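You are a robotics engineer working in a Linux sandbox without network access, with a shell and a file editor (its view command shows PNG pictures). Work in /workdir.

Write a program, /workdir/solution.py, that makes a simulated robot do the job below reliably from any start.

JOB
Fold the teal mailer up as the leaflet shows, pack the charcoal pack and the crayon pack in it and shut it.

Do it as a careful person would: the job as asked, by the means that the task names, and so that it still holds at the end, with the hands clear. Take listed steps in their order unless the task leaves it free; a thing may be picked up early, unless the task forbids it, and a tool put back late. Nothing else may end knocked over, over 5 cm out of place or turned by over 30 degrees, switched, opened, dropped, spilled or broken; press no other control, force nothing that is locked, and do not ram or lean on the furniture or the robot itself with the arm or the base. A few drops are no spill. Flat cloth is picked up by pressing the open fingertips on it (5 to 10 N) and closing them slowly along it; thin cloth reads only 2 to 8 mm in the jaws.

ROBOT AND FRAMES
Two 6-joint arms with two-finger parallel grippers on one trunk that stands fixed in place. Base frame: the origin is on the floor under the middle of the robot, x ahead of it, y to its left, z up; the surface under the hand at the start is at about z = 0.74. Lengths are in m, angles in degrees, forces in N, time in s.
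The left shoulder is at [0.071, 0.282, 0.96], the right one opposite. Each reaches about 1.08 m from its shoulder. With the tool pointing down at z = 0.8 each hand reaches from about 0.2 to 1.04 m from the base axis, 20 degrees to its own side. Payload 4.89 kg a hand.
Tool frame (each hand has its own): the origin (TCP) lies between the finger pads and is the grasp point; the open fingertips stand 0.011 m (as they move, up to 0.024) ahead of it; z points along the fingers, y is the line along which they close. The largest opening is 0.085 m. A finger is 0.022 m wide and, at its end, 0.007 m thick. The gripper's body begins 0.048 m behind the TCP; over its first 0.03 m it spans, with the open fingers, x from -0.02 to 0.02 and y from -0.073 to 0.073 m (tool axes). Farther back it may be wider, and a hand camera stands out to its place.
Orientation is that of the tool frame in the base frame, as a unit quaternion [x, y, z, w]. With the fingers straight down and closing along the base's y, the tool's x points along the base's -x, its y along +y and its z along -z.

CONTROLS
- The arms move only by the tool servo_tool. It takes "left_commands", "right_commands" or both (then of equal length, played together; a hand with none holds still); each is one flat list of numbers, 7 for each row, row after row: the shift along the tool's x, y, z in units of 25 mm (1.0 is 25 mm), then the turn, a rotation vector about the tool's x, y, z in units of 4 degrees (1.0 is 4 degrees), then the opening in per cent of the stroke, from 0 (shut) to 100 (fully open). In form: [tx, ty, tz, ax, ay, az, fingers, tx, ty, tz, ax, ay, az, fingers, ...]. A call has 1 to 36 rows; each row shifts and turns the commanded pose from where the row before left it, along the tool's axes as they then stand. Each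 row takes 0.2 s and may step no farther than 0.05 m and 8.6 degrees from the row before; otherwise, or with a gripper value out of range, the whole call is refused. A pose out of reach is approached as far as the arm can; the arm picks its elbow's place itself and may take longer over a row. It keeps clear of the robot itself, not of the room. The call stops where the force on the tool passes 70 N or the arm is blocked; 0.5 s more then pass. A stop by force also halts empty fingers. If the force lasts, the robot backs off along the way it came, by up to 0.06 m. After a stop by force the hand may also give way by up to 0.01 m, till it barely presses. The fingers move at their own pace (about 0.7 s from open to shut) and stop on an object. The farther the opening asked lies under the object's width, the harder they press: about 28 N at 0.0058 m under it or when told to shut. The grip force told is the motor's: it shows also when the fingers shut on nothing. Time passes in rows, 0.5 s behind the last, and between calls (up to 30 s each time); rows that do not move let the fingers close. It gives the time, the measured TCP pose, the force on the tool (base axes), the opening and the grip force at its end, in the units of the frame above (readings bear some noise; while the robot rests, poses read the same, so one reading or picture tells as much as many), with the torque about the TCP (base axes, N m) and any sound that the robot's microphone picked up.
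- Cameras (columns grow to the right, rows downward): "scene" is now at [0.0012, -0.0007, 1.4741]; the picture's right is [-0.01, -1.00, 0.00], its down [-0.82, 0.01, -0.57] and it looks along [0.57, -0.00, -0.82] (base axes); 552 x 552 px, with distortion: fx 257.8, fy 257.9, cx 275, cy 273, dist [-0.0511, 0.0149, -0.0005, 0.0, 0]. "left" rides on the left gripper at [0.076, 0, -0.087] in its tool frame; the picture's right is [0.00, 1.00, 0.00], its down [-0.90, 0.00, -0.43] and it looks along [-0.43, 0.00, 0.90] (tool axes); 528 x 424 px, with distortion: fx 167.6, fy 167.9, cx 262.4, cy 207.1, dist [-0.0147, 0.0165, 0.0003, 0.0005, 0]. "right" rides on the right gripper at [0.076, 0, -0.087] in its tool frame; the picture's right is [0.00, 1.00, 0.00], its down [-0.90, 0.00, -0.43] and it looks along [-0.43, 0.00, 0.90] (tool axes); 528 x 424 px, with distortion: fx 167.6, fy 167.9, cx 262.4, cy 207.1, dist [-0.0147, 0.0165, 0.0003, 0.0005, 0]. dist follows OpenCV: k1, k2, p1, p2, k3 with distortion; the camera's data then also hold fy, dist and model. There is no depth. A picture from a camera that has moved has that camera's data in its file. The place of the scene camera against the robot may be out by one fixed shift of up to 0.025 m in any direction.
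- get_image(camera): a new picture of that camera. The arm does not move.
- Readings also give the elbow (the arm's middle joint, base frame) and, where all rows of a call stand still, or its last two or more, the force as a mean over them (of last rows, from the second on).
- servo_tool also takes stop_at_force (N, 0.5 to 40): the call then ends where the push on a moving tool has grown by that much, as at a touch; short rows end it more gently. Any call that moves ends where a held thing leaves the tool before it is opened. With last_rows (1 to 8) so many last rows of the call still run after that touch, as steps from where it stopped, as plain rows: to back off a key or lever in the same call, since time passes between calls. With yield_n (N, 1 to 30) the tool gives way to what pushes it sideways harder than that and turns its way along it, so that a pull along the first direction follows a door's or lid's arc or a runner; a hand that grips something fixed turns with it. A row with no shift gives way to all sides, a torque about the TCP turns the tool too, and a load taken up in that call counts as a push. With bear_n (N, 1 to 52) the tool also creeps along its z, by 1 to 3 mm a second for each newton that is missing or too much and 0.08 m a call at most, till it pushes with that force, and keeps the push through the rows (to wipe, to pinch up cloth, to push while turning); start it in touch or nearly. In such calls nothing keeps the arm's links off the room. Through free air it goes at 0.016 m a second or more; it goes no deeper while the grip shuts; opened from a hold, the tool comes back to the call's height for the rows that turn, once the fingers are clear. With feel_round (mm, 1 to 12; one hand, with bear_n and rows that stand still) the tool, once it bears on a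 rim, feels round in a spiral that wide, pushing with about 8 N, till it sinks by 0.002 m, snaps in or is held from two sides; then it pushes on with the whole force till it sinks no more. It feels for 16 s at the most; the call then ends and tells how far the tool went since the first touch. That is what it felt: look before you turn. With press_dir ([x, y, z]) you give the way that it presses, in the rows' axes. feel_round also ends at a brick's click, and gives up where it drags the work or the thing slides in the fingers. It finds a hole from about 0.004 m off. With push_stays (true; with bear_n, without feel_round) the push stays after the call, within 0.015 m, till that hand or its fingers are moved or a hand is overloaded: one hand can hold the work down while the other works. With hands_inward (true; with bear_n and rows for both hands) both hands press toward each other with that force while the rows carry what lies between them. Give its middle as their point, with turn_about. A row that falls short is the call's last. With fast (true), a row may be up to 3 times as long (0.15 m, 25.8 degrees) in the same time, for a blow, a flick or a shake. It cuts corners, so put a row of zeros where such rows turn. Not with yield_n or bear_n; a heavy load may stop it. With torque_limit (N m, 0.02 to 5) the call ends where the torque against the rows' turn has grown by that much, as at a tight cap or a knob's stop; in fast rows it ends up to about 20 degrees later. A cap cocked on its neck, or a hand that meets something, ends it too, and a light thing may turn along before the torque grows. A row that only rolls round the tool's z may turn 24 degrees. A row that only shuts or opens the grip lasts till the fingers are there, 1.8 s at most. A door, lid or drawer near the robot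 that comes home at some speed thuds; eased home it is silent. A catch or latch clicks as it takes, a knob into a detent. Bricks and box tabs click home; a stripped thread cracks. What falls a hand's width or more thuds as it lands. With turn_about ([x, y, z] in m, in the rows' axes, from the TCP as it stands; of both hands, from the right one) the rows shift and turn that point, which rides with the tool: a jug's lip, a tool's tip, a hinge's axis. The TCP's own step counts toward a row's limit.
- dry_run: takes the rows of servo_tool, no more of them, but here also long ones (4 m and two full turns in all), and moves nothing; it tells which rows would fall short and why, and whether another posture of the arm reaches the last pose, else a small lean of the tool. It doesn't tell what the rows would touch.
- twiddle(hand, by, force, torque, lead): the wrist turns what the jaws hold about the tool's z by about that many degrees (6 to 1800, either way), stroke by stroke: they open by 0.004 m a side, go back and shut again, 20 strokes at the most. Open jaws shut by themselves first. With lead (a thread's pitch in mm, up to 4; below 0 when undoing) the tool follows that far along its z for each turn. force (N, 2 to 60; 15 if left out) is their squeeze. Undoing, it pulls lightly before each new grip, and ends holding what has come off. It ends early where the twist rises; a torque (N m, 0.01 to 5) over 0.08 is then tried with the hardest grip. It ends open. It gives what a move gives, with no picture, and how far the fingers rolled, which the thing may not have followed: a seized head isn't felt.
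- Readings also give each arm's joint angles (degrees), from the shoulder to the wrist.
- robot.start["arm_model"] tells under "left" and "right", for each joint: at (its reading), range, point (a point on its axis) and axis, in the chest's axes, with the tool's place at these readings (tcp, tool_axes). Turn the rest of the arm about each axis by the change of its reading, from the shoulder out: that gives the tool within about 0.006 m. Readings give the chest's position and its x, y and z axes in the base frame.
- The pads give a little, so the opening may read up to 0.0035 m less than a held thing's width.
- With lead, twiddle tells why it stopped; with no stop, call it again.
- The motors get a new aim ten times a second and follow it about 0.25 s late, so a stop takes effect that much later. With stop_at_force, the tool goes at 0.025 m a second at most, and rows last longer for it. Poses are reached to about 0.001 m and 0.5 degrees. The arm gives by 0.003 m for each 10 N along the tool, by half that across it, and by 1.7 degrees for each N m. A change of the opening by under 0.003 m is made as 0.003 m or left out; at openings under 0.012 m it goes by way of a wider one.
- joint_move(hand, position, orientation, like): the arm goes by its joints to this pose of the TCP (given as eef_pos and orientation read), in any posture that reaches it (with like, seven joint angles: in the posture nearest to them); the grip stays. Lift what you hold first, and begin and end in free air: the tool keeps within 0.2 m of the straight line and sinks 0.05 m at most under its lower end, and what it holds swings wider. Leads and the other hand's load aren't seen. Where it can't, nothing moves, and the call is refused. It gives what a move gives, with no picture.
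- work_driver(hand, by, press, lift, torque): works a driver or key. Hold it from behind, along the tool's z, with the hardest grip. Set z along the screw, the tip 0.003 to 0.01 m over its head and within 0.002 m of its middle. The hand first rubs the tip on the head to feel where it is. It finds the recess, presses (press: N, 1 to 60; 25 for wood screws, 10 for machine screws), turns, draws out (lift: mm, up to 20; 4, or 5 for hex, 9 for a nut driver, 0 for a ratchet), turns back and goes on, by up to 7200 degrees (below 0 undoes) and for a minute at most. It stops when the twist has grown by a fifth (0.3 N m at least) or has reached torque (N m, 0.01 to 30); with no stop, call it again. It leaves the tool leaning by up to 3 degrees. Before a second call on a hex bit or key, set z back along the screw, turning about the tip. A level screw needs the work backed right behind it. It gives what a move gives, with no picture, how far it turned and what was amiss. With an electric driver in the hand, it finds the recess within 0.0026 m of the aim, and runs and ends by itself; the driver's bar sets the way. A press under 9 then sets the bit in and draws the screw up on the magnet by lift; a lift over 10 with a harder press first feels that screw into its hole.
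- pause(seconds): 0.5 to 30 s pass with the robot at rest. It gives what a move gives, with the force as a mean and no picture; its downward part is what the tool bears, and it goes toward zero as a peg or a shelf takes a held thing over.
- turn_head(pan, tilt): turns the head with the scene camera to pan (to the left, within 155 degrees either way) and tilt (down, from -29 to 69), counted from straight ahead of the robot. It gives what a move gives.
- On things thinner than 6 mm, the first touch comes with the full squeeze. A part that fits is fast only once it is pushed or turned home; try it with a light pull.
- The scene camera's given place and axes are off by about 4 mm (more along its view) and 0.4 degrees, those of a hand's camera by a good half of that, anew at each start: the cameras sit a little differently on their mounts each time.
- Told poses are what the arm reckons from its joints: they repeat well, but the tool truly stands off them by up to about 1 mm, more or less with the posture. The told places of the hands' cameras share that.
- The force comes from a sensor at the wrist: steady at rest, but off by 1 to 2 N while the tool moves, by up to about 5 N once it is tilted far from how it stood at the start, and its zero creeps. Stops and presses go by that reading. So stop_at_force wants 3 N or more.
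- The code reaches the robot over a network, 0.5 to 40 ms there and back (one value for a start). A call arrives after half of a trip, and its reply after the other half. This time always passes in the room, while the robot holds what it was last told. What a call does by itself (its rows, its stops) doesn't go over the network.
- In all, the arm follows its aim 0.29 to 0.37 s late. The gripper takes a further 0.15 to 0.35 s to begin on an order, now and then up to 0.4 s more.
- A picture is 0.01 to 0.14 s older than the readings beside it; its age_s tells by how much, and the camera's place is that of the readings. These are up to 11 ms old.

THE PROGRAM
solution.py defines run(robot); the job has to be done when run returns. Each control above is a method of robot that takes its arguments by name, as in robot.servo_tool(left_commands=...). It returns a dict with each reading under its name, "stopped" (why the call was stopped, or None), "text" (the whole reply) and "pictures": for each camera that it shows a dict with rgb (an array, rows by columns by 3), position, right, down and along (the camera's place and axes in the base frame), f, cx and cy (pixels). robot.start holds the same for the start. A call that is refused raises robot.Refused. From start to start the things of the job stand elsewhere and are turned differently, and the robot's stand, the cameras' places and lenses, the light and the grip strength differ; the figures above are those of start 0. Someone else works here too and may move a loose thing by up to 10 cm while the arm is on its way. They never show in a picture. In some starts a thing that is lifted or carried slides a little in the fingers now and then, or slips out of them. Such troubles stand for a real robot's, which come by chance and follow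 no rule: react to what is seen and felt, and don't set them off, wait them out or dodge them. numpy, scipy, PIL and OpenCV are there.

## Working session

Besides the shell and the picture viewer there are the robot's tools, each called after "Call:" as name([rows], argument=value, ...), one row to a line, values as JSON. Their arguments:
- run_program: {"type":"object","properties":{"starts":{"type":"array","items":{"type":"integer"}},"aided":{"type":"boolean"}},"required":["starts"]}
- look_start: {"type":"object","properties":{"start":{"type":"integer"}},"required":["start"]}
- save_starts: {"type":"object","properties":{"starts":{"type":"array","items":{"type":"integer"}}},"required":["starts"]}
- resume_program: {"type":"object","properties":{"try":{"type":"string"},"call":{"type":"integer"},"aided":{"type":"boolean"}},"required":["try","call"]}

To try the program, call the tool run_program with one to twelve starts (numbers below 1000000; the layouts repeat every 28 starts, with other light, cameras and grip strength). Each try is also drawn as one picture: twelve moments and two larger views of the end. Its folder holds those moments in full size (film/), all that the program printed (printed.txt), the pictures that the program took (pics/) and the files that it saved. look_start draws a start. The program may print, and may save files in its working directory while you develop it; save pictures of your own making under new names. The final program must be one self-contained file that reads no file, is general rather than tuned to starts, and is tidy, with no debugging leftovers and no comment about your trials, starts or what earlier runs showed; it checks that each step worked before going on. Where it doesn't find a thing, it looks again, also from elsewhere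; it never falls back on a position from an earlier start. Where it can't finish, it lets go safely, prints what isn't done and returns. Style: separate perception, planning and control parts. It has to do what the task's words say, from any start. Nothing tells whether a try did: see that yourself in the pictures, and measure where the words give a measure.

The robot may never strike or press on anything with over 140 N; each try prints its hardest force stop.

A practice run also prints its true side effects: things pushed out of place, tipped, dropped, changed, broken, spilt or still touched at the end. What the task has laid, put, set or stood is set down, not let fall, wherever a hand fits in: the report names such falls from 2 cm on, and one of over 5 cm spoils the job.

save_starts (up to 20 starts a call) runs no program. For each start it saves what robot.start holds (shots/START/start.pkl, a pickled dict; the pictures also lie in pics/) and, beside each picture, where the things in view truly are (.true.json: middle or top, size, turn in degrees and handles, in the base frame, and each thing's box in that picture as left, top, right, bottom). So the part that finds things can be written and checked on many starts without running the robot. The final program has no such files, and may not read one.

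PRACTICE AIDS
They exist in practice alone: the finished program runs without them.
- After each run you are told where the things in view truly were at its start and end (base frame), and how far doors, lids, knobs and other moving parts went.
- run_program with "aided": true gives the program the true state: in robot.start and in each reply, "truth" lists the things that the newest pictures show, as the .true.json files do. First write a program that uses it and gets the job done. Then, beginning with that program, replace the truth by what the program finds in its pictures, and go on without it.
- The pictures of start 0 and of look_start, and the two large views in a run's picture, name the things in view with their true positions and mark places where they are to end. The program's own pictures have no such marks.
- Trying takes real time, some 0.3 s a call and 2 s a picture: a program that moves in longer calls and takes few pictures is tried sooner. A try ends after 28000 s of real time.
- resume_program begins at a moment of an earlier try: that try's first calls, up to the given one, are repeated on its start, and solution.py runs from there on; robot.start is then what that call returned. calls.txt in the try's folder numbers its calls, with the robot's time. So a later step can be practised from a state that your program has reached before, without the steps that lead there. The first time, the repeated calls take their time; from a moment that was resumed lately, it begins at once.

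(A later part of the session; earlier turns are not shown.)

```bash
cd /workdir && cat fin/3_perception.py
```

```text
# =============================================================== perception

class Picture:
    """One picture: where points fall in it, and which of its pixels are teal, warm (wood, cut edges) or neither."""

    def __init__(self, camera, data, mount=np.zeros(6)):
        self.camera, self.data = camera, data
        self.remount(mount)
        red, green, blue = cv2.split(cv2.GaussianBlur(data['rgb'].astype(np.float32), (0, 0), 0.7))
        self.warmth = red - 0.5 * green
        self.teal = (green > 1.25 * red + 3) & (blue < 1.12 * green + 4)
        self.warm = (blue < 0.66 * red - 3) & (green < 0.9 * red)
        self.orange = (green < 0.62 * red) & (blue < 0.38 * red) & (red > 45)
        self.wood = self.warm & (red > 0.48 * np.percentile(np.r_[red[self.warm], 100], 75))
        self.drab = ~self.wood & ~self.teal

    def remount(self, mount):
        """Corrects the told place of the camera by a shift (mm) and a turn (radians) in its own axes."""
        axes = np.array([self.data[key] for key in ('right', 'down', 'along')], float)
        self.eye = 1000 * np.array(self.data['position'], float) + mount[:3] @ axes
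        self.axes = cv2.Rodrigues(mount[3:])[0].T @ axes

    def pixels(self, points):
        local = (points - self.eye) @ self.axes.T
        x, y = (local[..., k] / np.maximum(local[..., 2], 1e-3) for k in (0, 1))
        k1, k2, p1, p2, k3 = self.data['dist']
        r2 = np.minimum(x * x + y * y, 6.0)
        radial = 1 + r2 * (k1 + r2 * (k2 + r2 * k3))
        column = self.data['cx'] + self.data['f'] * (x * radial + 2 * p1 * x * y + p2 * (r2 + 2 * x * x))
        row = self.data['cy'] + self.data['fy'] * (y * radial + p1 * (r2 + 2 * y * y) + 2 * p2 * x * y)
        return np.clip(np.stack([column, row], -1), -9, 9999).astype(np.float32)

    def read(self, layer, pixels):
        return cv2.remap(layer.astype(np.float32), pixels, None, cv2.INTER_LINEAR)


class Chart:
    """The table top seen from straight above, as cells; rows run along the base's x and columns along its y."""

    def __init__(self, centre=(750, 0), half=(600, 850), cell=3.0):
        self.cell = cell
        self.corner = np.array(centre[:2], float) - half
        rows, columns = np.mgrid[:int(2 * half[0] / cell) + 1, :int(2 * half[1] / cell) + 1]
        self.points = np.dstack([self.corner[0] + cell * rows, self.corner[1] + cell * columns,
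                                 np.full(rows.shape, TABLE_TOP)])

    def cells(self, points):
        return ((points[..., :2] - self.corner) / self.cell)[..., ::-1]

    def of(self, picture, layer, height=0.0):
        return picture.read(layer, picture.pixels(self.points + height * UP))

    def draw(self, polygons):
        canvas = np.zeros(self.points.shape[:2], np.uint8)
        for polygon in polygons:
            cv2.fillConvexPoly(canvas, cv2.convexHull(np.int32(16 * self.cells(polygon))), 1, shift=4)
        return canvas

    def room(self, free, open_sides=False):
        """For each cell, how far it lies from the nearest one that is not free."""
        padded = np.pad(np.uint8(free), 1, constant_values=open_sides)
        return self.cell * cv2.distanceTransform(padded, cv2.DIST_L2, 5)[1:-1, 1:-1]


def on_table(eye, points):
    """Where the points appear to lie on the table top, seen from the eye."""
    return eye + (points - eye) * (eye[2] - TABLE_TOP) / np.maximum(eye[2] - points[:, 2:], 30)


def best_cover(picture, inside, around, shape, near, turns, span, size, cell):
    """The frame, within a span of one that is near, in which a shape lies best on one layer and amid another.

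    shape(frame) gives convex bodies that reach up to size from the frame's origin. Also gives the score, up to 2."""
    chart, stencil = Chart(near.origin, (span + size,) * 2, cell), Chart(near.origin, (size, size), cell)
    layers = [chart.of(picture, layer) for layer in (inside, around)]
    best = (near, -np.inf)
    for by in turns:
        turned = Frame(near.origin, wrap(near.yaw + by))
        body = stencil.draw([on_table(picture.eye, corners) for corners in shape(turned)])
        border = np.float32(stencil.room(1 - body, open_sides=True) < 15) - body
        cover = sum(cv2.matchTemplate(layer, np.float32(part / max(part.sum(), 1)), cv2.TM_CCORR)
                    for layer, part in zip(layers, (body, border)))
        _, score, _, (column, row) = cv2.minMaxLoc(cover)
        if score > best[1]:
            best = (Frame(near.origin[:2] + cell * vec(row, column) - span, turned.yaw), score)
    return best


def search_mailer(picture, mailer, turns, span):
    """The mailer at the rough place where it best covers the teal in the picture."""
    teal = picture.teal.astype(np.float32)
    frame, _ = best_cover(picture, teal - picture.warm, -teal, lambda f: mailer.moved(f).faces(),
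                          mailer.frame, turns, span, 320, 4.0)
    return mailer.moved(frame)


def find_pack(picture, name, near, span, bottom=0.0):
    """The frame of a pack that lies flat at a height, within a span of a frame that is near it; or None."""
    colour = picture.orange if name == 'crayon pack' else picture.drab
    colour = cv2.morphologyEx(np.uint8(colour), cv2.MORPH_CLOSE, np.ones((5, 5), np.uint8)) > 0
    around = ~picture.drab & ~colour

    def shape(frame):
        return [pack_corners(name, frame, bottom)]

    size = 132 + 4 * bottom
    frame, _ = best_cover(picture, colour, around, shape, near, range(0, 180, 10), span, size, 4.0)
    frame, score = best_cover(picture, colour, around, shape, frame, range(-12, 13, 2), 24, size, 1.0)
    return frame if score > 1.7 else None


def table_top(picture, chart):
    """The cells of the chart that show the bare table."""
    wood = cv2.morphologyEx(np.uint8(chart.of(picture, picture.wood) > 0.5), cv2.MORPH_OPEN, np.ones((3, 3), np.uint8))
    _, labels, stats, _ = cv2.connectedComponentsWithStats(wood)
    areas = stats[:, cv2.CC_STAT_AREA] * (np.arange(len(stats)) > 0)
    return (labels > 0) & (areas[labels] > 0.25 * areas.max())


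def find_edge(picture, chart):
    """The frame on the table's front edge straight ahead of the robot, with Y pointing onto the table; or None."""
    top = table_top(picture, chart)
    columns = np.flatnonzero(top.any(0))
    if len(columns) < 20:
        return None
    steps = np.arange(-12, 12.1, 0.5)
    first = chart.points[top.argmax(0)[columns], columns]
    probes = picture.pixels(first[:, None] + np.outer(steps, (1, 0, 0)))
    rise = np.maximum(np.diff(picture.read(picture.warmth, probes)), 0) ** 3
    x, y = first[:, 0] + rise @ (steps[1:] - 0.25) / (rise.sum(1) + 1e-9), first[:, 1]
    bare = picture.read(picture.drab, probes)[:, :10].mean(1) > 0.5
    line = vec(0, np.median(x[bare]) if bare.any() else 0)
    for within in (12, 6, 3):
        kept = bare & (np.abs(x - np.polyval(line, y)) < within)
        if kept.sum() * chart.cell < 120:
            return None
        line = np.polyfit(y[kept], x[kept], 1)
    return Frame((line[1], 0), SQUARE - np.degrees(np.arctan(line[0])))


class Edges:
    """The borders between teal and not teal that a mailer would show in a picture, matched with those it shows."""

    def __init__(self, picture, mailer, reach):
        owners = np.concatenate([np.full(len(p.rim), k) for k, p in enumerate(PANELS.values())])
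        points = np.vstack([mailer.out(name, p.rim) for name, p in PANELS.items()])
        tangents = np.vstack([p.tangents @ mailer.placed[name][0].T for name, p in PANELS.items()])
        sides = unit(np.cross(points - picture.eye, tangents) + 1e-9)
        met, teal = mailer.cast(picture.eye, np.vstack([points - sides, points + sides]))
        met, teal = met.reshape(2, -1), teal.reshape(2, -1)
        shown = (teal[0] != teal[1]) & (met == owners).any(0)
        self.owners, self.points = owners[shown], points[shown]
        self.sides = sides[shown] * np.where(teal[0, shown], 1, -1)[:, None]
        self.pixel = np.linalg.norm(self.points - picture.eye, axis=1) / picture.data['f']
        self._match(picture, reach)

    def _match(self, picture, reach):
        """Looks across each border, up to reach pixels to either side, for the step from teal to warm."""
        steps = np.arange(-reach - 2.5, reach + 2.6, 0.5)
        probes = picture.pixels(self.points[:, None] + self.sides[:, None] * np.outer(self.pixel, steps)[..., None])
        warmth, teal, warm = (picture.read(layer, probes) for layer in (picture.warmth, picture.teal, picture.warm))
        rise = warmth[:, 6:-2] - warmth[:, 2:-6]
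        peak = (rise[:, 1:-1] >= rise[:, :-2]) & (rise[:, 1:-1] > rise[:, 2:]) & (teal[:, :-10] > 0.5)
        strong = np.where(peak & (rise[:, 1:-1] > 12), rise[:, 1:-1], 0)
        best = (strong * np.exp(-(steps[5:-5] / (1.3 * reach)) ** 2)).argmax(1)
        before, at, after = (rise[np.arange(len(best)), best + k] for k in range(3))
        self.offsets = steps[5 + best] + 0.25 * (after - before) / np.maximum(2 * at - before - after, 1e-3)
        self.matched = strong.max(1) > 0
        self.strength = np.clip(at / 35, 0, 1) * self.matched
        middle = len(steps) // 2
        self.in_view = (np.maximum(teal, warm)[:, [middle - 5, middle + 5]] > 0.5).all(1)

    def agreement(self, crease=None):
        """How many border points, of all panels or those beyond a crease, the picture bears out and belies."""
        mine = np.array([crease is None or hangs_on(name, crease) for name in PANELS])[self.owners]
        borne = self.matched & (np.abs(self.offsets) < 2)
        return int((mine & borne).sum()), int((mine & ~borne & self.in_view).sum())


def fit_mailer(pictures, mailer, slack, mounts=None, reaches=(10, 7, 4, 3, 2.5)):
    """Moves the mailer, and bends the creases that have slack, till its borders lie on those in the pictures.

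    Where mounts are given (by camera), they are corrected along with it."""
    creases, cameras, expected = list(slack), list(mounts or ()), mailer
    sigma = np.r_[40, 40, 0.4, np.radians([slack[c] for c in creases]), ([3] * 3 + [0.005] * 3) * len(cameras)]
    for reach in reaches:
        bends = np.radians([mailer.angles[c] - expected.angles[c] for c in creases])
        rows, misses = [np.diag(1 / sigma)], [-np.concatenate([np.zeros(3), bends, *(mounts[c] for c in cameras)]) / sigma]
        for picture in pictures:
            edges = Edges(picture, mailer, reach)

            def swing(axis, through):
                return (np.cross(axis, edges.points - through) * edges.sides).sum(1)

            columns = [edges.sides[:, 0], edges.sides[:, 1], swing(UP, mailer.frame.origin)]
            for crease in creases:
                beyond = np.array([hangs_on(name, crease) for name in PANELS])[edges.owners]
                panel = PANELS[crease]
                columns.append(beyond * swing(mailer.placed[crease][0] @ panel.axis, mailer.out(crease, panel.hinge)))
            for camera in cameras:
                effects = [edges.sides @ axis for axis in picture.axes] + [swing(axis, picture.eye) for axis in picture.axes]
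                columns += [-effect * (camera == picture.camera) for effect in effects]
            weights = edges.strength / np.sqrt(1 + (edges.offsets / (0.25 * reach)) ** 2)
            rows.append(np.array(columns).T * (weights / edges.pixel)[:, None])
            misses.append(edges.offsets * weights)
        step = np.linalg.lstsq(np.vstack(rows), np.concatenate(misses), rcond=None)[0]
        frame = Frame(mailer.frame.origin[:2] + step[:2], mailer.frame.yaw + np.degrees(step[2]))
        mailer = mailer.moved(frame).bent({c: mailer.angles[c] + np.degrees(d) for c, d in zip(creases, step[3:])})
        for camera, change in zip(cameras, step[3 + len(creases):].reshape(-1, 6)):
            mounts[camera] = mounts[camera] + change
        for picture in pictures if cameras else ():
            picture.remount(mounts[picture.camera])
    return mailer


def agreement(pictures, mailer, crease=None):
    return np.sum([Edges(picture, mailer, 2.5).agreement(crease) for picture in pictures], 0)


def find_angle(pictures, mailer, crease):
    """The angle of a crease that the pictures bear out best; the angle it was taken to have wins a near tie."""
    def merit(angle):
        borne, belied = agreement(pictures, mailer.bent({crease: angle}))
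        return borne - belied - 0.04 * abs(angle - mailer.angles[crease])

    lowest, highest = (-48, 96) if crease == 'lid' else (-24, 111) if 'ear' in crease else (-6, 111)
    return max(np.r_[mailer.angles[crease], lowest:highest:3], key=merit)


def track_mailer(pictures, mailer, slack, unsure=()):
    """The mailer as the pictures show it, starting from how it is taken to stand; None where they don't show it."""
    def settle(guess):
        if unsure:
            guess = fit_mailer(pictures, guess, slack)
            for crease in unsure:
                guess = guess.bent({crease: find_angle(pictures, guess, crease)})
        guess = fit_mailer(pictures, guess, slack)
        return (guess, *agreement(pictures, guess))

    found, borne, belied = settle(mailer)
    if borne < 40 or borne < 3 * belied:
        other = settle(search_mailer(pictures[0], mailer, range(-48, 49, 6), 160))
        found, borne, belied = max((found, borne, belied), other, key=lambda result: result[1] - result[2])
    return found if borne >= 25 and borne > 1.3 * belied else None


class Eyes:
    """Takes pictures, corrected by what is known of how each camera sits on its mount."""

    def __init__(self, robot):
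        self.robot = robot
        self.mounts = {camera: np.zeros(6) for camera in ('scene', *HANDS)}

    def take(self, camera):
        return Picture(camera, self.robot.get_image(camera=camera)['pictures'][camera], self.mounts[camera])

    def calibrate(self, pictures, mailer, cameras):
        """Corrects the cameras' mounts so that all the pictures show the mailer in one place, which it returns."""
        mounts = {camera: self.mounts[camera] for camera in cameras}
        mailer = fit_mailer(pictures, mailer, {}, mounts, (14, 10, 7, 4, 3, 2.5, 2.5))
        self.mounts.update(mounts)
        return mailer
```

```bash
cd /workdir && cat fin/4_planning.py
```

```text
# ================================================================= planning

UPRIGHT = Rot.from_quat([0, 1, 0, 0])
CAMERA_ON_TOOL = vec(76, 0, -111)  # from between the shut fingertips
PINCH_X = 25.0  # how far from the middle of the front wall a hand pinches it


def stance(spin=0.0, lean_x=0.0, lean_y=0.0):
    """Fingers down, jaws along X and camera toward -Y; then spun, and the wrist leant toward +X and +Y."""
    return turn('x', -lean_y) * turn('y', lean_x) * turn('z', 90 + spin) * UPRIGHT


def slant(hand, azimuth, lean, spin=0.0):
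    """The wrist leant to the hand's own side, and by the azimuth toward +Y; jaws level, camera on top, then spun."""
    s = SIDE[hand]
    return turn('z', 90 - s * (90 - azimuth)) * turn('y', lean) * stance(s * spin - 90)


def tip_reach(opening):
    """How far the fingertips stand ahead of the TCP at this opening."""
    return np.sqrt(57.5 ** 2 - (opening / 2 - 5.7) ** 2) - 33.1


class Pose:
    """A hand's pose in the base frame: the point midway between the fingertips, the rotation, the opening."""

    def __init__(self, tip, rot, opening):
        self.tip, self.rot, self.opening = np.array(tip, float), rot, float(opening)

    @property
    def tcp(self):
        return self.tip - self.rot.apply([0, 0, tip_reach(self.opening)])

    def angles(self):
        """The lean (a level rotation vector) and the spin about the fingers that make up the rotation."""
        _, _, z, w = (self.rot * UPRIGHT.inv()).as_quat()
        spin = wrap(2 * np.degrees(np.arctan2(z, w)))
        lean = (self.rot * UPRIGHT.inv() * turn('z', -spin)).as_rotvec(degrees=True)
        return vec(lean[0], lean[1], spin)

    def shifted(self, by):
        return Pose(self.tip + by, self.rot, self.opening)

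    def opened(self, opening):
        return Pose(self.tip, self.rot, opening)

    def toward(self, other, part):
        """A pose on the way to another; the hand's camera never swings through the side away from the robot."""
        lean_x, lean_y, spin = self.angles() + (other.angles() - self.angles()) * part
        rot = Rot.from_rotvec([lean_x, lean_y, 0], degrees=True) * turn('z', spin) * UPRIGHT
        return Pose(self.tip + (other.tip - self.tip) * part, rot, self.opening + (other.opening - self.opening) * part)


def place(frame, point, rot, opening=0.0, on_tool=(0, 0, 0)):
    """The pose that puts a spot of the tool (in its axes, from between the fingertips) at a point of the frame."""
    return Pose(frame.out(np.asarray(point, float) - rot.apply(on_tool)), frame.rot * rot, opening)


class Flap:
    """A panel on its crease: a point of the crease, the way it lies flat and the way it stands when folded."""

    def __init__(self, crease, flat, folded):
        self.crease, self.flat, self.folded = (np.array(v, float) for v in (crease, flat, folded))

    def point(self, angle, radius):
        return self.crease + radius * (self.flat * cosd(angle) + self.folded * sind(angle))

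    def normal(self, angle):
        return self.folded * cosd(angle) - self.flat * sind(angle)

    def touch(self, frame, angle, radius, rot, opening=0.0, finger=0, gap=0.0):
        """The pose in which the shut fingertips, or one finger (1 or -1 along the tool's y), lie on its outer face."""
        normal = self.normal(angle)
        across = np.abs(rot.inv().apply(normal))
        half = 11 * across[0] + (3.5 if finger else 7) * across[1]
        return place(frame, self.point(angle, radius) - normal * (CARD / 2 + half + gap), rot, opening,
                     (0, finger * (opening / 2 + 3.5), 0))


def sweep(start, end, step=15):
    return np.linspace(start, end, int(np.ceil(abs(end - start) / step)) + 1)


def dwell(pose, seconds):
    return [pose] * int(5 * seconds)


def aside(frame, hand, length, up=0.0):
    return frame.rot.apply([SIDE[hand] * length, 0, up])


# ---- where the hands wait and look

def parked(hand):
    """Out of the head camera's view of the table."""
    return place(Frame((480, 0), SQUARE), (SIDE[hand] * 520, 0, 290), stance())


def over_blank(frame, hand, side=130, height=340, spin=0.0):
    """The hand's camera above the flat blank, however that is turned."""
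    above = Frame(frame.out(BLANK_MIDDLE), SQUARE)
    return place(above, (SIDE[hand] * side, -35, height), stance(SIDE[hand] * spin), on_tool=CAMERA_ON_TOOL)


def station(frame, hand):
    """The hand's camera above its side of the mailer, clear of the raised lid and of the other hand."""
    return place(frame, (SIDE[hand] * 170, -20, 330), stance(), on_tool=CAMERA_ON_TOOL)


def gate(frame, hand, opening=0.0):
    """The way between a hand's station and the mailer's walls, in front of the lid's wings."""
    return place(frame, (SIDE[hand] * 185, -50, 150), stance(SIDE[hand] * 20, SIDE[hand] * 10), opening)


# ---- sliding the blank

def blank_at(middle, yaw):
    return Frame(middle - turn('z', yaw).apply(BLANK_MIDDLE), yaw)


def at_edge(edge):
    """The blank squared up, with its front wall jutting out over the table's edge."""
    return Frame(edge.out((0, 55, 0)), edge.yaw)


def away_from_edge(edge):
    """Where the mailer has room for the hands on all sides."""
    return Frame(edge.out((0, max(110, 545 - edge.origin[0]), 0)), edge.yaw)


def turning_spot(edge, free_depth):
    return edge.out((0, np.clip(free_depth - BLANK_RADIUS - 35, 110, 170), 0))


def next_stroke(frame, spot, yaw):
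    """The frames, from this one on, through which one stroke takes the blank toward the turning spot and the yaw."""
    left_to_turn = wrap(yaw - frame.yaw)
    far = np.linalg.norm(frame.out(BLANK_MIDDLE) - spot) > 60
    by = 0 if far and abs(left_to_turn) > 40 else left_to_turn / np.ceil(abs(left_to_turn) / 92 + 1e-9)
    return between(frame, blank_at(spot, frame.yaw)) + between(blank_at(spot, frame.yaw), blank_at(spot, frame.yaw + by))


def between(start, end):
    """Frames from one to the other, with the middle of the blank going straight."""
    a, b, by = start.out(BLANK_MIDDLE), end.out(BLANK_MIDDLE), wrap(end.yaw - start.yaw)
    count = int(max(np.linalg.norm(b - a) / 10, abs(by) / 4)) + 2
    return [blank_at(a + (b - a) * part, start.yaw + by * part) for part in np.linspace(0, 1, count)]


def squared(frame, spot, yaw):
    return np.linalg.norm(frame.out(BLANK_MIDDLE) - spot) < 60 and abs(wrap(frame.yaw - yaw)) < 12


def stroke_poses(frames, hand):
    """One of the two fingertips that press on the blank; they stand abreast half way through the turn."""
    skew = SQUARE - frames[0].yaw - wrap(frames[-1].yaw - frames[0].yaw) / 2
    point = vec(0, 15, CARD + 0.5) + turn('z', skew).apply([SIDE[hand] * 85, 0, 0])
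    return [place(frame, point, stance(skew)) for frame in frames]


def blank_route(mailer, edge, spot):
    """All the frames that the flat blank will pass through."""
    frames = [mailer.frame]
    while not squared(frames[-1], spot, edge.yaw):
        frames += next_stroke(frames[-1], spot, edge.yaw)
    return frames + between(frames[-1], at_edge(edge)) + between(at_edge(edge), away_from_edge(edge))


def parking_place(chart, free, name, frame):
    """The nearest frame, on the pack's own side, in which it and the fingers round it lie on free cells; or None."""
    x, y = chart.points[..., 0], chart.points[..., 1]
    reachable = (y * frame.origin[1] > 0) & (np.hypot(x - 70, np.abs(y) - 280) < 780) & (np.abs(y) < 560)
    options = []
    for yaw, size in ((0, PACKS[name][:2] + (6, 24)), (90, PACKS[name][1::-1] + (24, 6))):
        fits = cv2.erode(np.uint8(free), np.ones(np.int32(size / chart.cell), np.uint8)) & reachable
        options += [(np.linalg.norm(point - frame.origin), *point[:2], yaw) for point in chart.points[fits > 0]]
    if not options:
        return None
    _, x, y, yaw = min(options)
    return Frame((x, y), yaw)


# ---- the front and back walls

def lid_prop(frame, angle, radius=189, lean=60):
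    """The right hand's fingers behind the back wall and the lid, which rise as one."""
    return Flap((62, 54, CARD / 2), (0, 1, 0), UP).touch(frame, angle, radius, slant('right', 25, lean))


def seesaw(frame, height):
    """The left hand's fingers on the jutting front wall: pressed down, it tips the lid up off the table."""
    return place(frame, (-45, -104, height), stance(0, -15))


def under_lid(frame, back=0.0, up=0.0):
    return place(frame, (62 + back * cosd(25), 243 + back * sind(25), 13 + up), slant('right', 25, 60))


def front_wall_paths(frame, start):
    """The right hand's way beside the front wall, under it, up to the fold's limit, and away again."""
    wall = Flap((70, -54, CARD / 2), (0, -1, 0), UP)

    def corner(y, z):
        return place(frame, (70, y, z), stance(0, 0, -24), on_tool=(-11, 0, 0))

    def ramp(angle, past):
        return corner(-54 - 63 * cosd(angle) + past * sind(24), 63 * sind(angle) - past * cosd(24))

    def push(angle, gap=0.0):
        rot = stance(0, 0, np.interp(angle, [80, 130], [-24, 0]))
        return wall.touch(frame, angle, np.interp(angle, [100, 135], [48, 53]), rot, gap=gap)

    beside = [place(frame, (120, -135, 110), stance()), corner(-130, 25)]
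    under = [corner(-124, 0), corner(-113, -27)]
    fold = [ramp(0, 30), ramp(15, 25), ramp(30, 20), ramp(45, 15)] + [push(a) for a in sweep(62, 139)]
    if start > 45:
        beside, under, fold = beside[:1], [push(start, 12)], [push(a) for a in sweep(start, 139)]
    away = [push(a) for a in (120, 100, 80, 70)] + [push(70).shifted(60 * UP)]
    return beside, under, fold + dwell(fold[-1], 4), away


def pinch_pose(frame, hand, height=30.0, out=0.0, opening=0.0, lean=5.0, roll=0.0):
    """The jaws astride the front wall. A roll lifts the mailer's far side, about the end of its near one."""
    s = SIDE[hand]
    tilt, pivot = turn('y', s * roll), vec(s * 235, 0, 0)
    point = pivot + tilt.apply(vec(s * PINCH_X, -54 - out, height) - pivot)
    return place(frame, point, tilt * stance(s * 90, s * lean), opening)


# ---- the ears and the wings

def flap_paths(frame, hand, touch, start, limit, entry):
    """The way to a flap's outer face, the push past its fold (card springs back), and the way out."""
    ready = touch(start, 8)
    reach = [gate(frame, hand), *entry, ready.shifted(aside(frame, hand, 45, 10)), ready]
    fold = [touch(angle) for angle in sweep(start, limit)] + dwell(touch(limit), 3.6)
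    away = [touch(angle) for angle in sweep(limit, 72, 25)] + [touch(72).shifted(aside(frame, hand, 48, 20))]
    return reach, fold, away


def side_slant(hand, angle, lean=50):
    return slant(hand, np.interp(angle, [-30, 30, 125, 155], [10, 2, -20, -35]), lean)


def back_ear_paths(mailer, hand):
    frame, s, lean = mailer.frame, SIDE[hand], mailer.angles['back wall']
    wall = Flap((s * 100, 54, CARD / 2), (0, 1, 0), UP)
    ear = Flap(wall.point(lean, 15), (s, 0, 0), wall.normal(lean))

    def touch(angle, gap=0.0):
        return ear.touch(frame, angle, 35, side_slant(hand, angle, np.interp(angle, [110, 155], [50, 42])), gap=gap)

    entry = [place(frame, (s * 200, 40, 110), slant(hand, 0, 30, 45))]
    return flap_paths(frame, hand, touch, mailer.angles[f'{hand} back ear'] - 15, 152, entry)


def front_ear_paths(mailer, hand):
    frame, s = mailer.frame, SIDE[hand]
    ear = Flap((s * 100, -54, 25), (s, 0, 0), (0, 1, 0))

    def touch(angle, gap=0.0):
        return ear.touch(frame, angle, np.interp(angle, [60, 120], [28, 34]), stance(0, s * 25), gap=gap)

    return flap_paths(frame, hand, touch, mailer.angles[f'{hand} front ear'] - 15, 152, [])


def wing_paths(mailer, hand):
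    frame, s = mailer.frame, SIDE[hand]
    lid_lean = 50 * sind(mailer.angles['lid']) - 113 * cosd(mailer.angles['back wall'])

    def touch(angle, gap=0.0):
        give = np.interp(angle, [0, 15, 120, 150], [-lid_lean, -9, 5, 8])
        wing = Flap((s * 92, 55.5 + give, 115), (s, 0, 0), (0, -1, 0))
        return wing.touch(frame, angle, 42, side_slant(hand, angle), gap=gap)

    entry = [place(frame, (s * 200, 20, 125), slant(hand, 0, 35, 40))]
    return flap_paths(frame, hand, touch, mailer.angles[f'{hand} wing'] - 10, 160, entry)


# ---- the double side walls

def under_side(frame, hand):
    return place(frame, (SIDE[hand] * 216, -10, 8), stance(0, SIDE[hand] * 45))


def side_prop(frame, hand, angle):
    """The fingers behind the side's three panels, which rise as one."""
    s = SIDE[hand]
    side = Flap((s * 103.3, -10, CARD / 2), (s, 0, 0), UP)
    return side.touch(frame, angle, 116, stance(0, s * np.interp(angle, [30, 100], [45, 15])))


def side_roll_path(frame, hand):
    """The inner finger rolls the inner wall over and down, and the jaws close on the double wall."""
    s = SIDE[hand]
    inner = Flap((s * 96.3, 0, 66.5), (s, 0, 0), UP)
    over = [inner.touch(frame, angle, radius, stance(0, s * lean), opening, s) for angle, radius, lean, opening in
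            ((100, 52, 15, 0), (115, 52, 12, 0), (130, 50, 10, 20), (150, 48, 5, 45), (170, 46, 0, 65), (190, 44, 0, 70))]
    down = []
    for angle, radius, outer in ((205, 42, 115), (220, 40, 110), (235, 40, 107), (245, 40, 105.5), (262, 40, 105)):
        pad = s * frame.into(inner.touch(frame, angle, radius, stance(), 0, s).tip)[0]
        down.append(inner.touch(frame, angle, radius, stance(), outer - pad, s))
    return [pose for pose in over + down for _ in range(2)]


def side_clamp(frame, hand, height, opening, y=24.0):
    """The jaws astride the double wall, leaning so that the palm can press on its top."""
    return place(frame, (SIDE[hand] * 100, y, height), stance(0, 0, -38), opening)


# ---- the tuck and the lid

def tuck_grip(frame, hand, lid, tuck, opening=0.0, radius=20.0):
    """The jaws on the two faces of the tuck, with the lid and the tuck at these angles."""
    s, lean = SIDE[hand], lid + tuck
    point = (s * 32, 55 - 104.6 * sind(lid) - radius * sind(lean), 64.5 + 104.6 * cosd(lid) + radius * cosd(lean))
    return place(frame, point, stance(s * 90, 0, -lean), opening)


def lid_grip(frame, hand, lid, tuck=None, behind=30.0, lean=0.0, opening=85.0, gap=0.0):
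    """One finger on the lid, behind its front corner; the other on the tuck if its angle is given, else in the air."""
    corner = vec(54 - 104.6 * sind(lid), 64.5 + 104.6 * cosd(lid))
    rear = corner + behind * vec(sind(lid), -cosd(lid)) + CARD / 2 * vec(cosd(lid), sind(lid))
    if tuck is None:
        if lid + lean < 0:
            rear[0] = corner[0] + 2 + gap
        front = rear - opening * vec(cosd(lean), -sind(lean))
    else:
        down = lid + tuck
        front = corner + 30 * vec(-sind(down), cosd(down)) + CARD / 2 * vec(cosd(down), sind(down))
        opening, lean = np.linalg.norm(rear - front), np.degrees(np.arctan2(front[1] - rear[1], rear[0] - front[0]))
    s = SIDE[hand]
    return place(frame, (-s * 30, *(rear + front) / 2), stance(s * 90, s * 5, lean), opening)


def lid_paths(mailer, hand):
    """The way astride the lid's corner, the swing that curls the tuck in behind the front wall, and the press home."""
    frame, rest = mailer.frame, min(mailer.angles['lid'], -15)

    def grip(*args, **options):
        return lid_grip(frame, hand, *args, **options)

    ready = grip(rest, behind=12, gap=10)
    above = ready.shifted((TABLE_TOP + 235 - ready.tip[2]) * UP)
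    swing = [grip(angle, behind=14) for angle in sweep(rest, 0)]
    swing += [grip(15, behind=22), grip(30, lean=12, opening=75)]
    for lid, tuck in ((35, 75), (42, 95), (48, 114), (55, 114), (62, 114), (68, 112)):
        swing += [grip(lid, tuck)] * 2
    home = [grip(68, lean=-20, opening=55), grip(68, lean=-10, opening=70)]
    home += [grip(angle, behind=22, lean=-10, opening=70) for angle in (78, 86, 90, 93, 96)]
    return [above.shifted(aside(frame, hand, 170)), above], ready, swing, home + dwell(home[-1], 3)


def wall_hold(frame, hand):
    """A fingertip on top of a side wall, clear of the lid's way."""
    return place(frame, (SIDE[hand] * 109, -15, 68), stance(SIDE[hand] * 90, SIDE[hand] * 20))


# ---- the packs

def pack_grip(frame, height, opening):
    """The jaws across a pack, with the hand's camera on the robot's side of it."""
    along = Frame(frame.origin, wrap(frame.yaw, 180))
    return place(along, (0, 0, height), stance(-90), opening)


def box_grip(frame, hand, height, opening, x=0.0, y=0.0):
    """The jaws across a pack that lies lengthwise in, or above, the mailer."""
    return place(frame, (SIDE[hand] * x, y, height), stance(SIDE[hand] * 90), opening)
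```

```bash
cd /workdir && cat fin/5_control.py fin/dev.py
```

```text
# ================================================================== control

class Hitch(Exception):
    """A move or a grip didn't go as planned; the step may be tried again."""


class Unfinished(Exception):
    """A step of the job could not be done."""


class Arms:
    """Moves the two hands along paths of poses and keeps track of what they were last told."""

    def __init__(self, robot):
        self.robot, self.state = robot, robot.start
        self.opening = {hand: min(85.0, self.width(hand)) for hand in HANDS}
        self.aim = {hand: self.pose(hand) for hand in HANDS}
        self.pressing = set()
        self.clicks = 0

    def pose(self, hand):
        rot = Rot.from_quat(self.state[hand + '_orientation'])
        reach = rot.apply([0, 0, tip_reach(self.opening[hand])])
        return Pose(1000 * np.array(self.state[hand + '_eef_pos']) + reach, rot, self.opening[hand])

    def force(self, hand):
        return np.array(self.state[hand + '_contact_force'])

    def width(self, hand):
        return 1000 * self.state[hand + '_width']

    def _steps(self, paths, speed):
        """Cuts the hands' paths into equally many steps, one for each row."""
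        steps = {hand: [self.aim[hand]] for hand in paths}
        for leg in range(max(len(path) for path in paths.values())):
            ends = {hand: (steps[hand][-1], path[min(leg, len(path) - 1)]) for hand, path in paths.items()}
            count = 1
            for a, b in ends.values():
                angle = max(np.linalg.norm(b.angles() - a.angles()), np.degrees((a.rot.inv() * b.rot).magnitude()))
                length = max(np.linalg.norm(b.tip - a.tip), np.linalg.norm(b.tcp - a.tcp))
                count = max(count, int(np.ceil(max(length / speed, angle / 8) - 1e-6)))
            for hand, (a, b) in ends.items():
                steps[hand] += [a.toward(b, (k + 1) / count) for k in range(count)]
        return steps

    @staticmethod
    def _rows(steps):
        rows = []
        for a, b in zip(steps, steps[1:]):
            rows += list(a.rot.inv().apply(b.tcp - a.tcp) / 25)
            rows += list((a.rot.inv() * b.rot).as_rotvec(degrees=True) / 4)
            rows.append(np.clip(b.opening / 0.85, 0, 100))
        return [float(value) for value in rows]

    def _call(self, steps, options):
        """Runs up to 36 rows. Returns how many of them ran."""
        self.state = self.robot.servo_tool(**{h + '_commands': self._rows(s) for h, s in steps.items()}, **options)
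        self.clicks += str(self.state.get('heard')).count('click')
        stopped = self.state['stopped']
        ran = len(next(iter(steps.values()))) - 1
        row = re.search(r'row (\d+)', stopped or '')
        ran = min(ran, int(row.group(1))) if row else ran
        self.opening.update({hand: steps[hand][ran].opening for hand in steps})
        self.aim = {hand: self.pose(hand) for hand in HANDS}
        for hand in steps:
            lag = np.linalg.norm(self.aim[hand].tip - steps[hand][-1].tip)
            if 'bear_n' in options:
                self.pressing.add(hand)
            elif hand in self.pressing:
                self.pressing.remove(hand)
            elif not stopped and lag < 2.5 + 0.4 * np.linalg.norm(self.force(hand)):
                self.aim[hand] = steps[hand][-1]
        return ran

    def move(self, paths, speed=45.0, **options):
        """Runs one or both hands through their poses at up to speed mm a row. Raises Hitch where that is stopped."""
        steps = self._steps({h: path if isinstance(path, list) else [path] for h, path in paths.items()}, speed)
        done, count = 0, len(next(iter(steps.values()))) - 1
        while done < count:
            done += max(1, self._call({h: [self.aim[h]] + s[done + 1:done + 37] for h, s in steps.items()}, options))
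            stopped = self.state['stopped']
            if stopped and 'left the tool' in stopped:
                steps = self._steps({hand: s[done:] for hand, s in steps.items()}, speed)
                done, count = 0, len(next(iter(steps.values()))) - 1
            elif stopped:
                raise Hitch(stopped)

    def go(self, hand, path, speed=45.0, **options):
        self.move({hand: path}, speed, **options)

    def feel(self, hand, path, newtons=10.0):
        """Goes slowly, and raises Hitch where the hand meets more than this force."""
        self.go(hand, path, 5.0, stop_at_force=newtons)

    def press(self, hand, newtons, seconds=0.6, shift=(0, 0, 0), stays=True):
        """Bears straight down with this force, and goes on doing so till the hand is moved."""
        down = [float(value) for value in self.aim[hand].rot.inv().apply(-UP)]
        self.go(hand, dwell(self.aim[hand].shifted(shift), seconds), bear_n=newtons, press_dir=down, push_stays=stays)

    def hold_down(self, hand, pose, newtons):
        """Sets the fingertips on a spot and keeps them pressed there, without a sideways strain."""
        self.go(hand, pose.shifted(22 * UP))
        self.feel(hand, pose.shifted(1.5 * UP))
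        self.press(hand, newtons)
        strain = self.force(hand) * (1, 1, 0)
        if np.linalg.norm(strain) > 4:
            self.press(hand, newtons, 0.4, strain / 3.3)

    def lift(self, hand, height):
        self.go(hand, self.aim[hand].shifted(height * UP), 25.0)


# ---- development only
import pickle,sys
np.set_printoptions(precision=1,suppress=True,linewidth=200)
class D: job=None; truth=[]; ang={}; last={}; shots=[]; pk={}; box=None; rescue=True; f=open('log.txt','w',buffering=1)
def log(*a): print(*a,file=D.f)
def tname(n): return n.replace('teal mailer ','').replace('lid wing','wing').replace('tuck flap','tuck')
def ab(n): return ''.join(w[0] for w in n.split()).upper()
def take_truth(r):
    tr=r.get('truth')
    if not tr: return
    T={tname(t['name']):t for t in tr}; D.T=T
    D.ang.update({n:t['now'] for n,t in T.items() if 'now' in t})
    for k in PACKS:
        if k in T: D.pk[k]=T[k]
    if 'teal mailer' not in T: return
    m=T['teal mailer']; c=np.array(m['centre'])*1000; yaw=m['yaw']; P=[c[:2]];Q=[(0,0)]; D.tilt=m['tilt']
    for n,q in (('left outer wall',(-103.3,0)),('right outer wall',(103.3,0)),('front wall',(0,-54)),('back wall',(0,54))):
        if n in T: P.append(np.array(T[n]['pivot'][:2])*1000); Q.append(q)
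    P=np.array(P);Q=np.array(Q,float)
    if len(P)>=3:
        p=(P-P.mean(0))@[1,1j]; q=(Q-Q.mean(0))@[1,1j]; y=np.degrees(np.angle((p*q.conj()).sum())); yaw=float(np.clip(yaw+wrap(y-yaw),yaw-.5,yaw+.5))
    D.box=Mailer(Frame(P.mean(0)-turn('z',yaw).apply([*Q.mean(0),0])[:2],yaw),D.ang)
def ferr(f,t): return np.r_[t.into(f.origin)[:2],wrap(f.yaw-t.yaw)]
def where():
    f=sys._getframe(2); n=[]
    while f:
        if type(f.f_locals.get('self')).__name__=='Job' and f.f_code.co_name not in('achieve','fold','do','attempt'): n.append(f.f_code.co_name+(f':{f.f_lineno-f.f_code.co_firstlineno}' if not n else ''))
        f=f.f_back
    return '<'.join(n[:2])
_call=Arms._call
def call(self,steps,options):
    old=dict(D.pk); r=_call(self,steps,options); take_truth(self.state); D.n+=1; j=D.job; o=''
    if j.box:
        f=j.box.frame; o=''.join(f" {h[0].upper()}{f.into(self.pose(h).tip).round()}F{np.linalg.norm(self.force(h)):.0f}w{self.width(h):.0f}" for h in steps).replace('. ',' ').replace('.]',']')
        if D.box:
            o+=' '+' '.join(f"{ab(n)}={v:.0f}" for n,v in sorted(D.ang.items()) if abs(v-D.last.get(n,0))>2 and not D.last.update({n:v}))+f" |{ferr(D.box.frame,f)}"+(f" tilt{D.tilt}" if D.tilt else '')
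            for k in old:
                if np.abs(np.subtract(old[k]['centre'],D.pk[k]['centre'])).max()>.003: o+=f" {k[:2]}{np.array(D.pk[k]['centre'])*1000}t{D.pk[k]['tilt']}"
    t=self.state['text']; extra=' '.join(l for l in t.split('\n') if 'out of reach' in l)[:140]
    log(f"{D.n} {self.state['clock']:.0f}s {where()}{re.sub(' +',' ',o)} {self.state['stopped'] or ''} {self.state.get('heard') or ''} {extra}")
    return r
Arms._call=call; D.n=0
def take(self,camera):
    r=self.robot.get_image(camera=camera); take_truth(r); D.n+=1
    p=Picture(camera,r['pictures'][camera],self.mounts[camera]); b=D.job.box
    p.rec=dict(n=D.n,cam=camera,pic=r['pictures'][camera],mount=self.mounts[camera].copy(),where=where(),truth=D.box and (D.box.frame.origin,D.box.frame.yaw,dict(D.ang)),listed=list(getattr(D,'T',())),packs=dict(D.pk),belief=b and (b.frame.origin,b.frame.yaw,dict(b.angles)),slack=dict(D.job.slack))
    D.shots.append(p.rec); return p
Eyes.take=take
_track=track_mailer
def track_mailer(pictures,mailer,slack,unsure=()):
    m=_track(pictures,mailer,slack,unsure); rec=pictures[0].rec; rec['unsure']=unsure; o=f"  SEE {rec['n']} {rec['cam']} {'NONE' if not m else agreement(pictures,m)}"
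    if m: o+=' '+' '.join(f"{ab(c)}={m.angles[c]:.0f}" for c in unsure)
    if rec['truth']:
        t=Mailer(Frame(*rec['truth'][:2]),rec['truth'][2]); bad=not m
        if m:
            e=ferr(m.frame,t.frame); w={c:m.angles[c]-t.angles[c] for c in PANELS if c in rec['listed'] and abs(m.angles[c]-t.angles[c])>4}
            o+=f" err{e} "+' '.join(f"{ab(c)}{v:+.0f}" for c,v in w.items()); bad=rec['cam']!='scene' and (np.abs(e).max()>7 or any(abs(v)>12 for v in w.values()))
        if bad and D.rescue: o+=' RESCUED'; m=t.bent({c:mailer.angles[c] for c in PANELS if c not in rec['listed']})
    log(o); return m
_fp=find_pack
def find_pack(picture,name,near,span,bottom=0.):
    f=_fp(picture,name,near,span,bottom); t=picture.rec['packs'].get(name); picture.rec.setdefault('find',[]).append((name,near.origin,near.yaw,span,bottom))
    e=f and t and ferr(f,Frame(np.array(t['centre'])*1000,t['yaw']))
    if f and t: e[2]=wrap(e[2],180)
    log(f"  PACK {picture.rec['n']} {name[:2]} {picture.camera} {e if t else f and f.origin}"); return f
_fe=find_edge
def find_edge(p,c):
    e=_fe(p,c); log('  EDGE',p.camera,e and (e.origin[0].round(1),round(e.yaw,2))); return e
_init=Job.__init__
def init(self,robot): _init(self,robot); D.job=self; take_truth(robot.start)
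Job.__init__=init
_run=run
def run(robot):
    try: _run(robot)
    finally:
        log('mounts',{c:m*[1,1,1,57,57,57] for c,m in D.job.eyes.mounts.items()}); log('angles',{ab(k):round(v) for k,v in D.ang.items()})
        pickle.dump(D.shots,open('shots.pkl','wb'))
```

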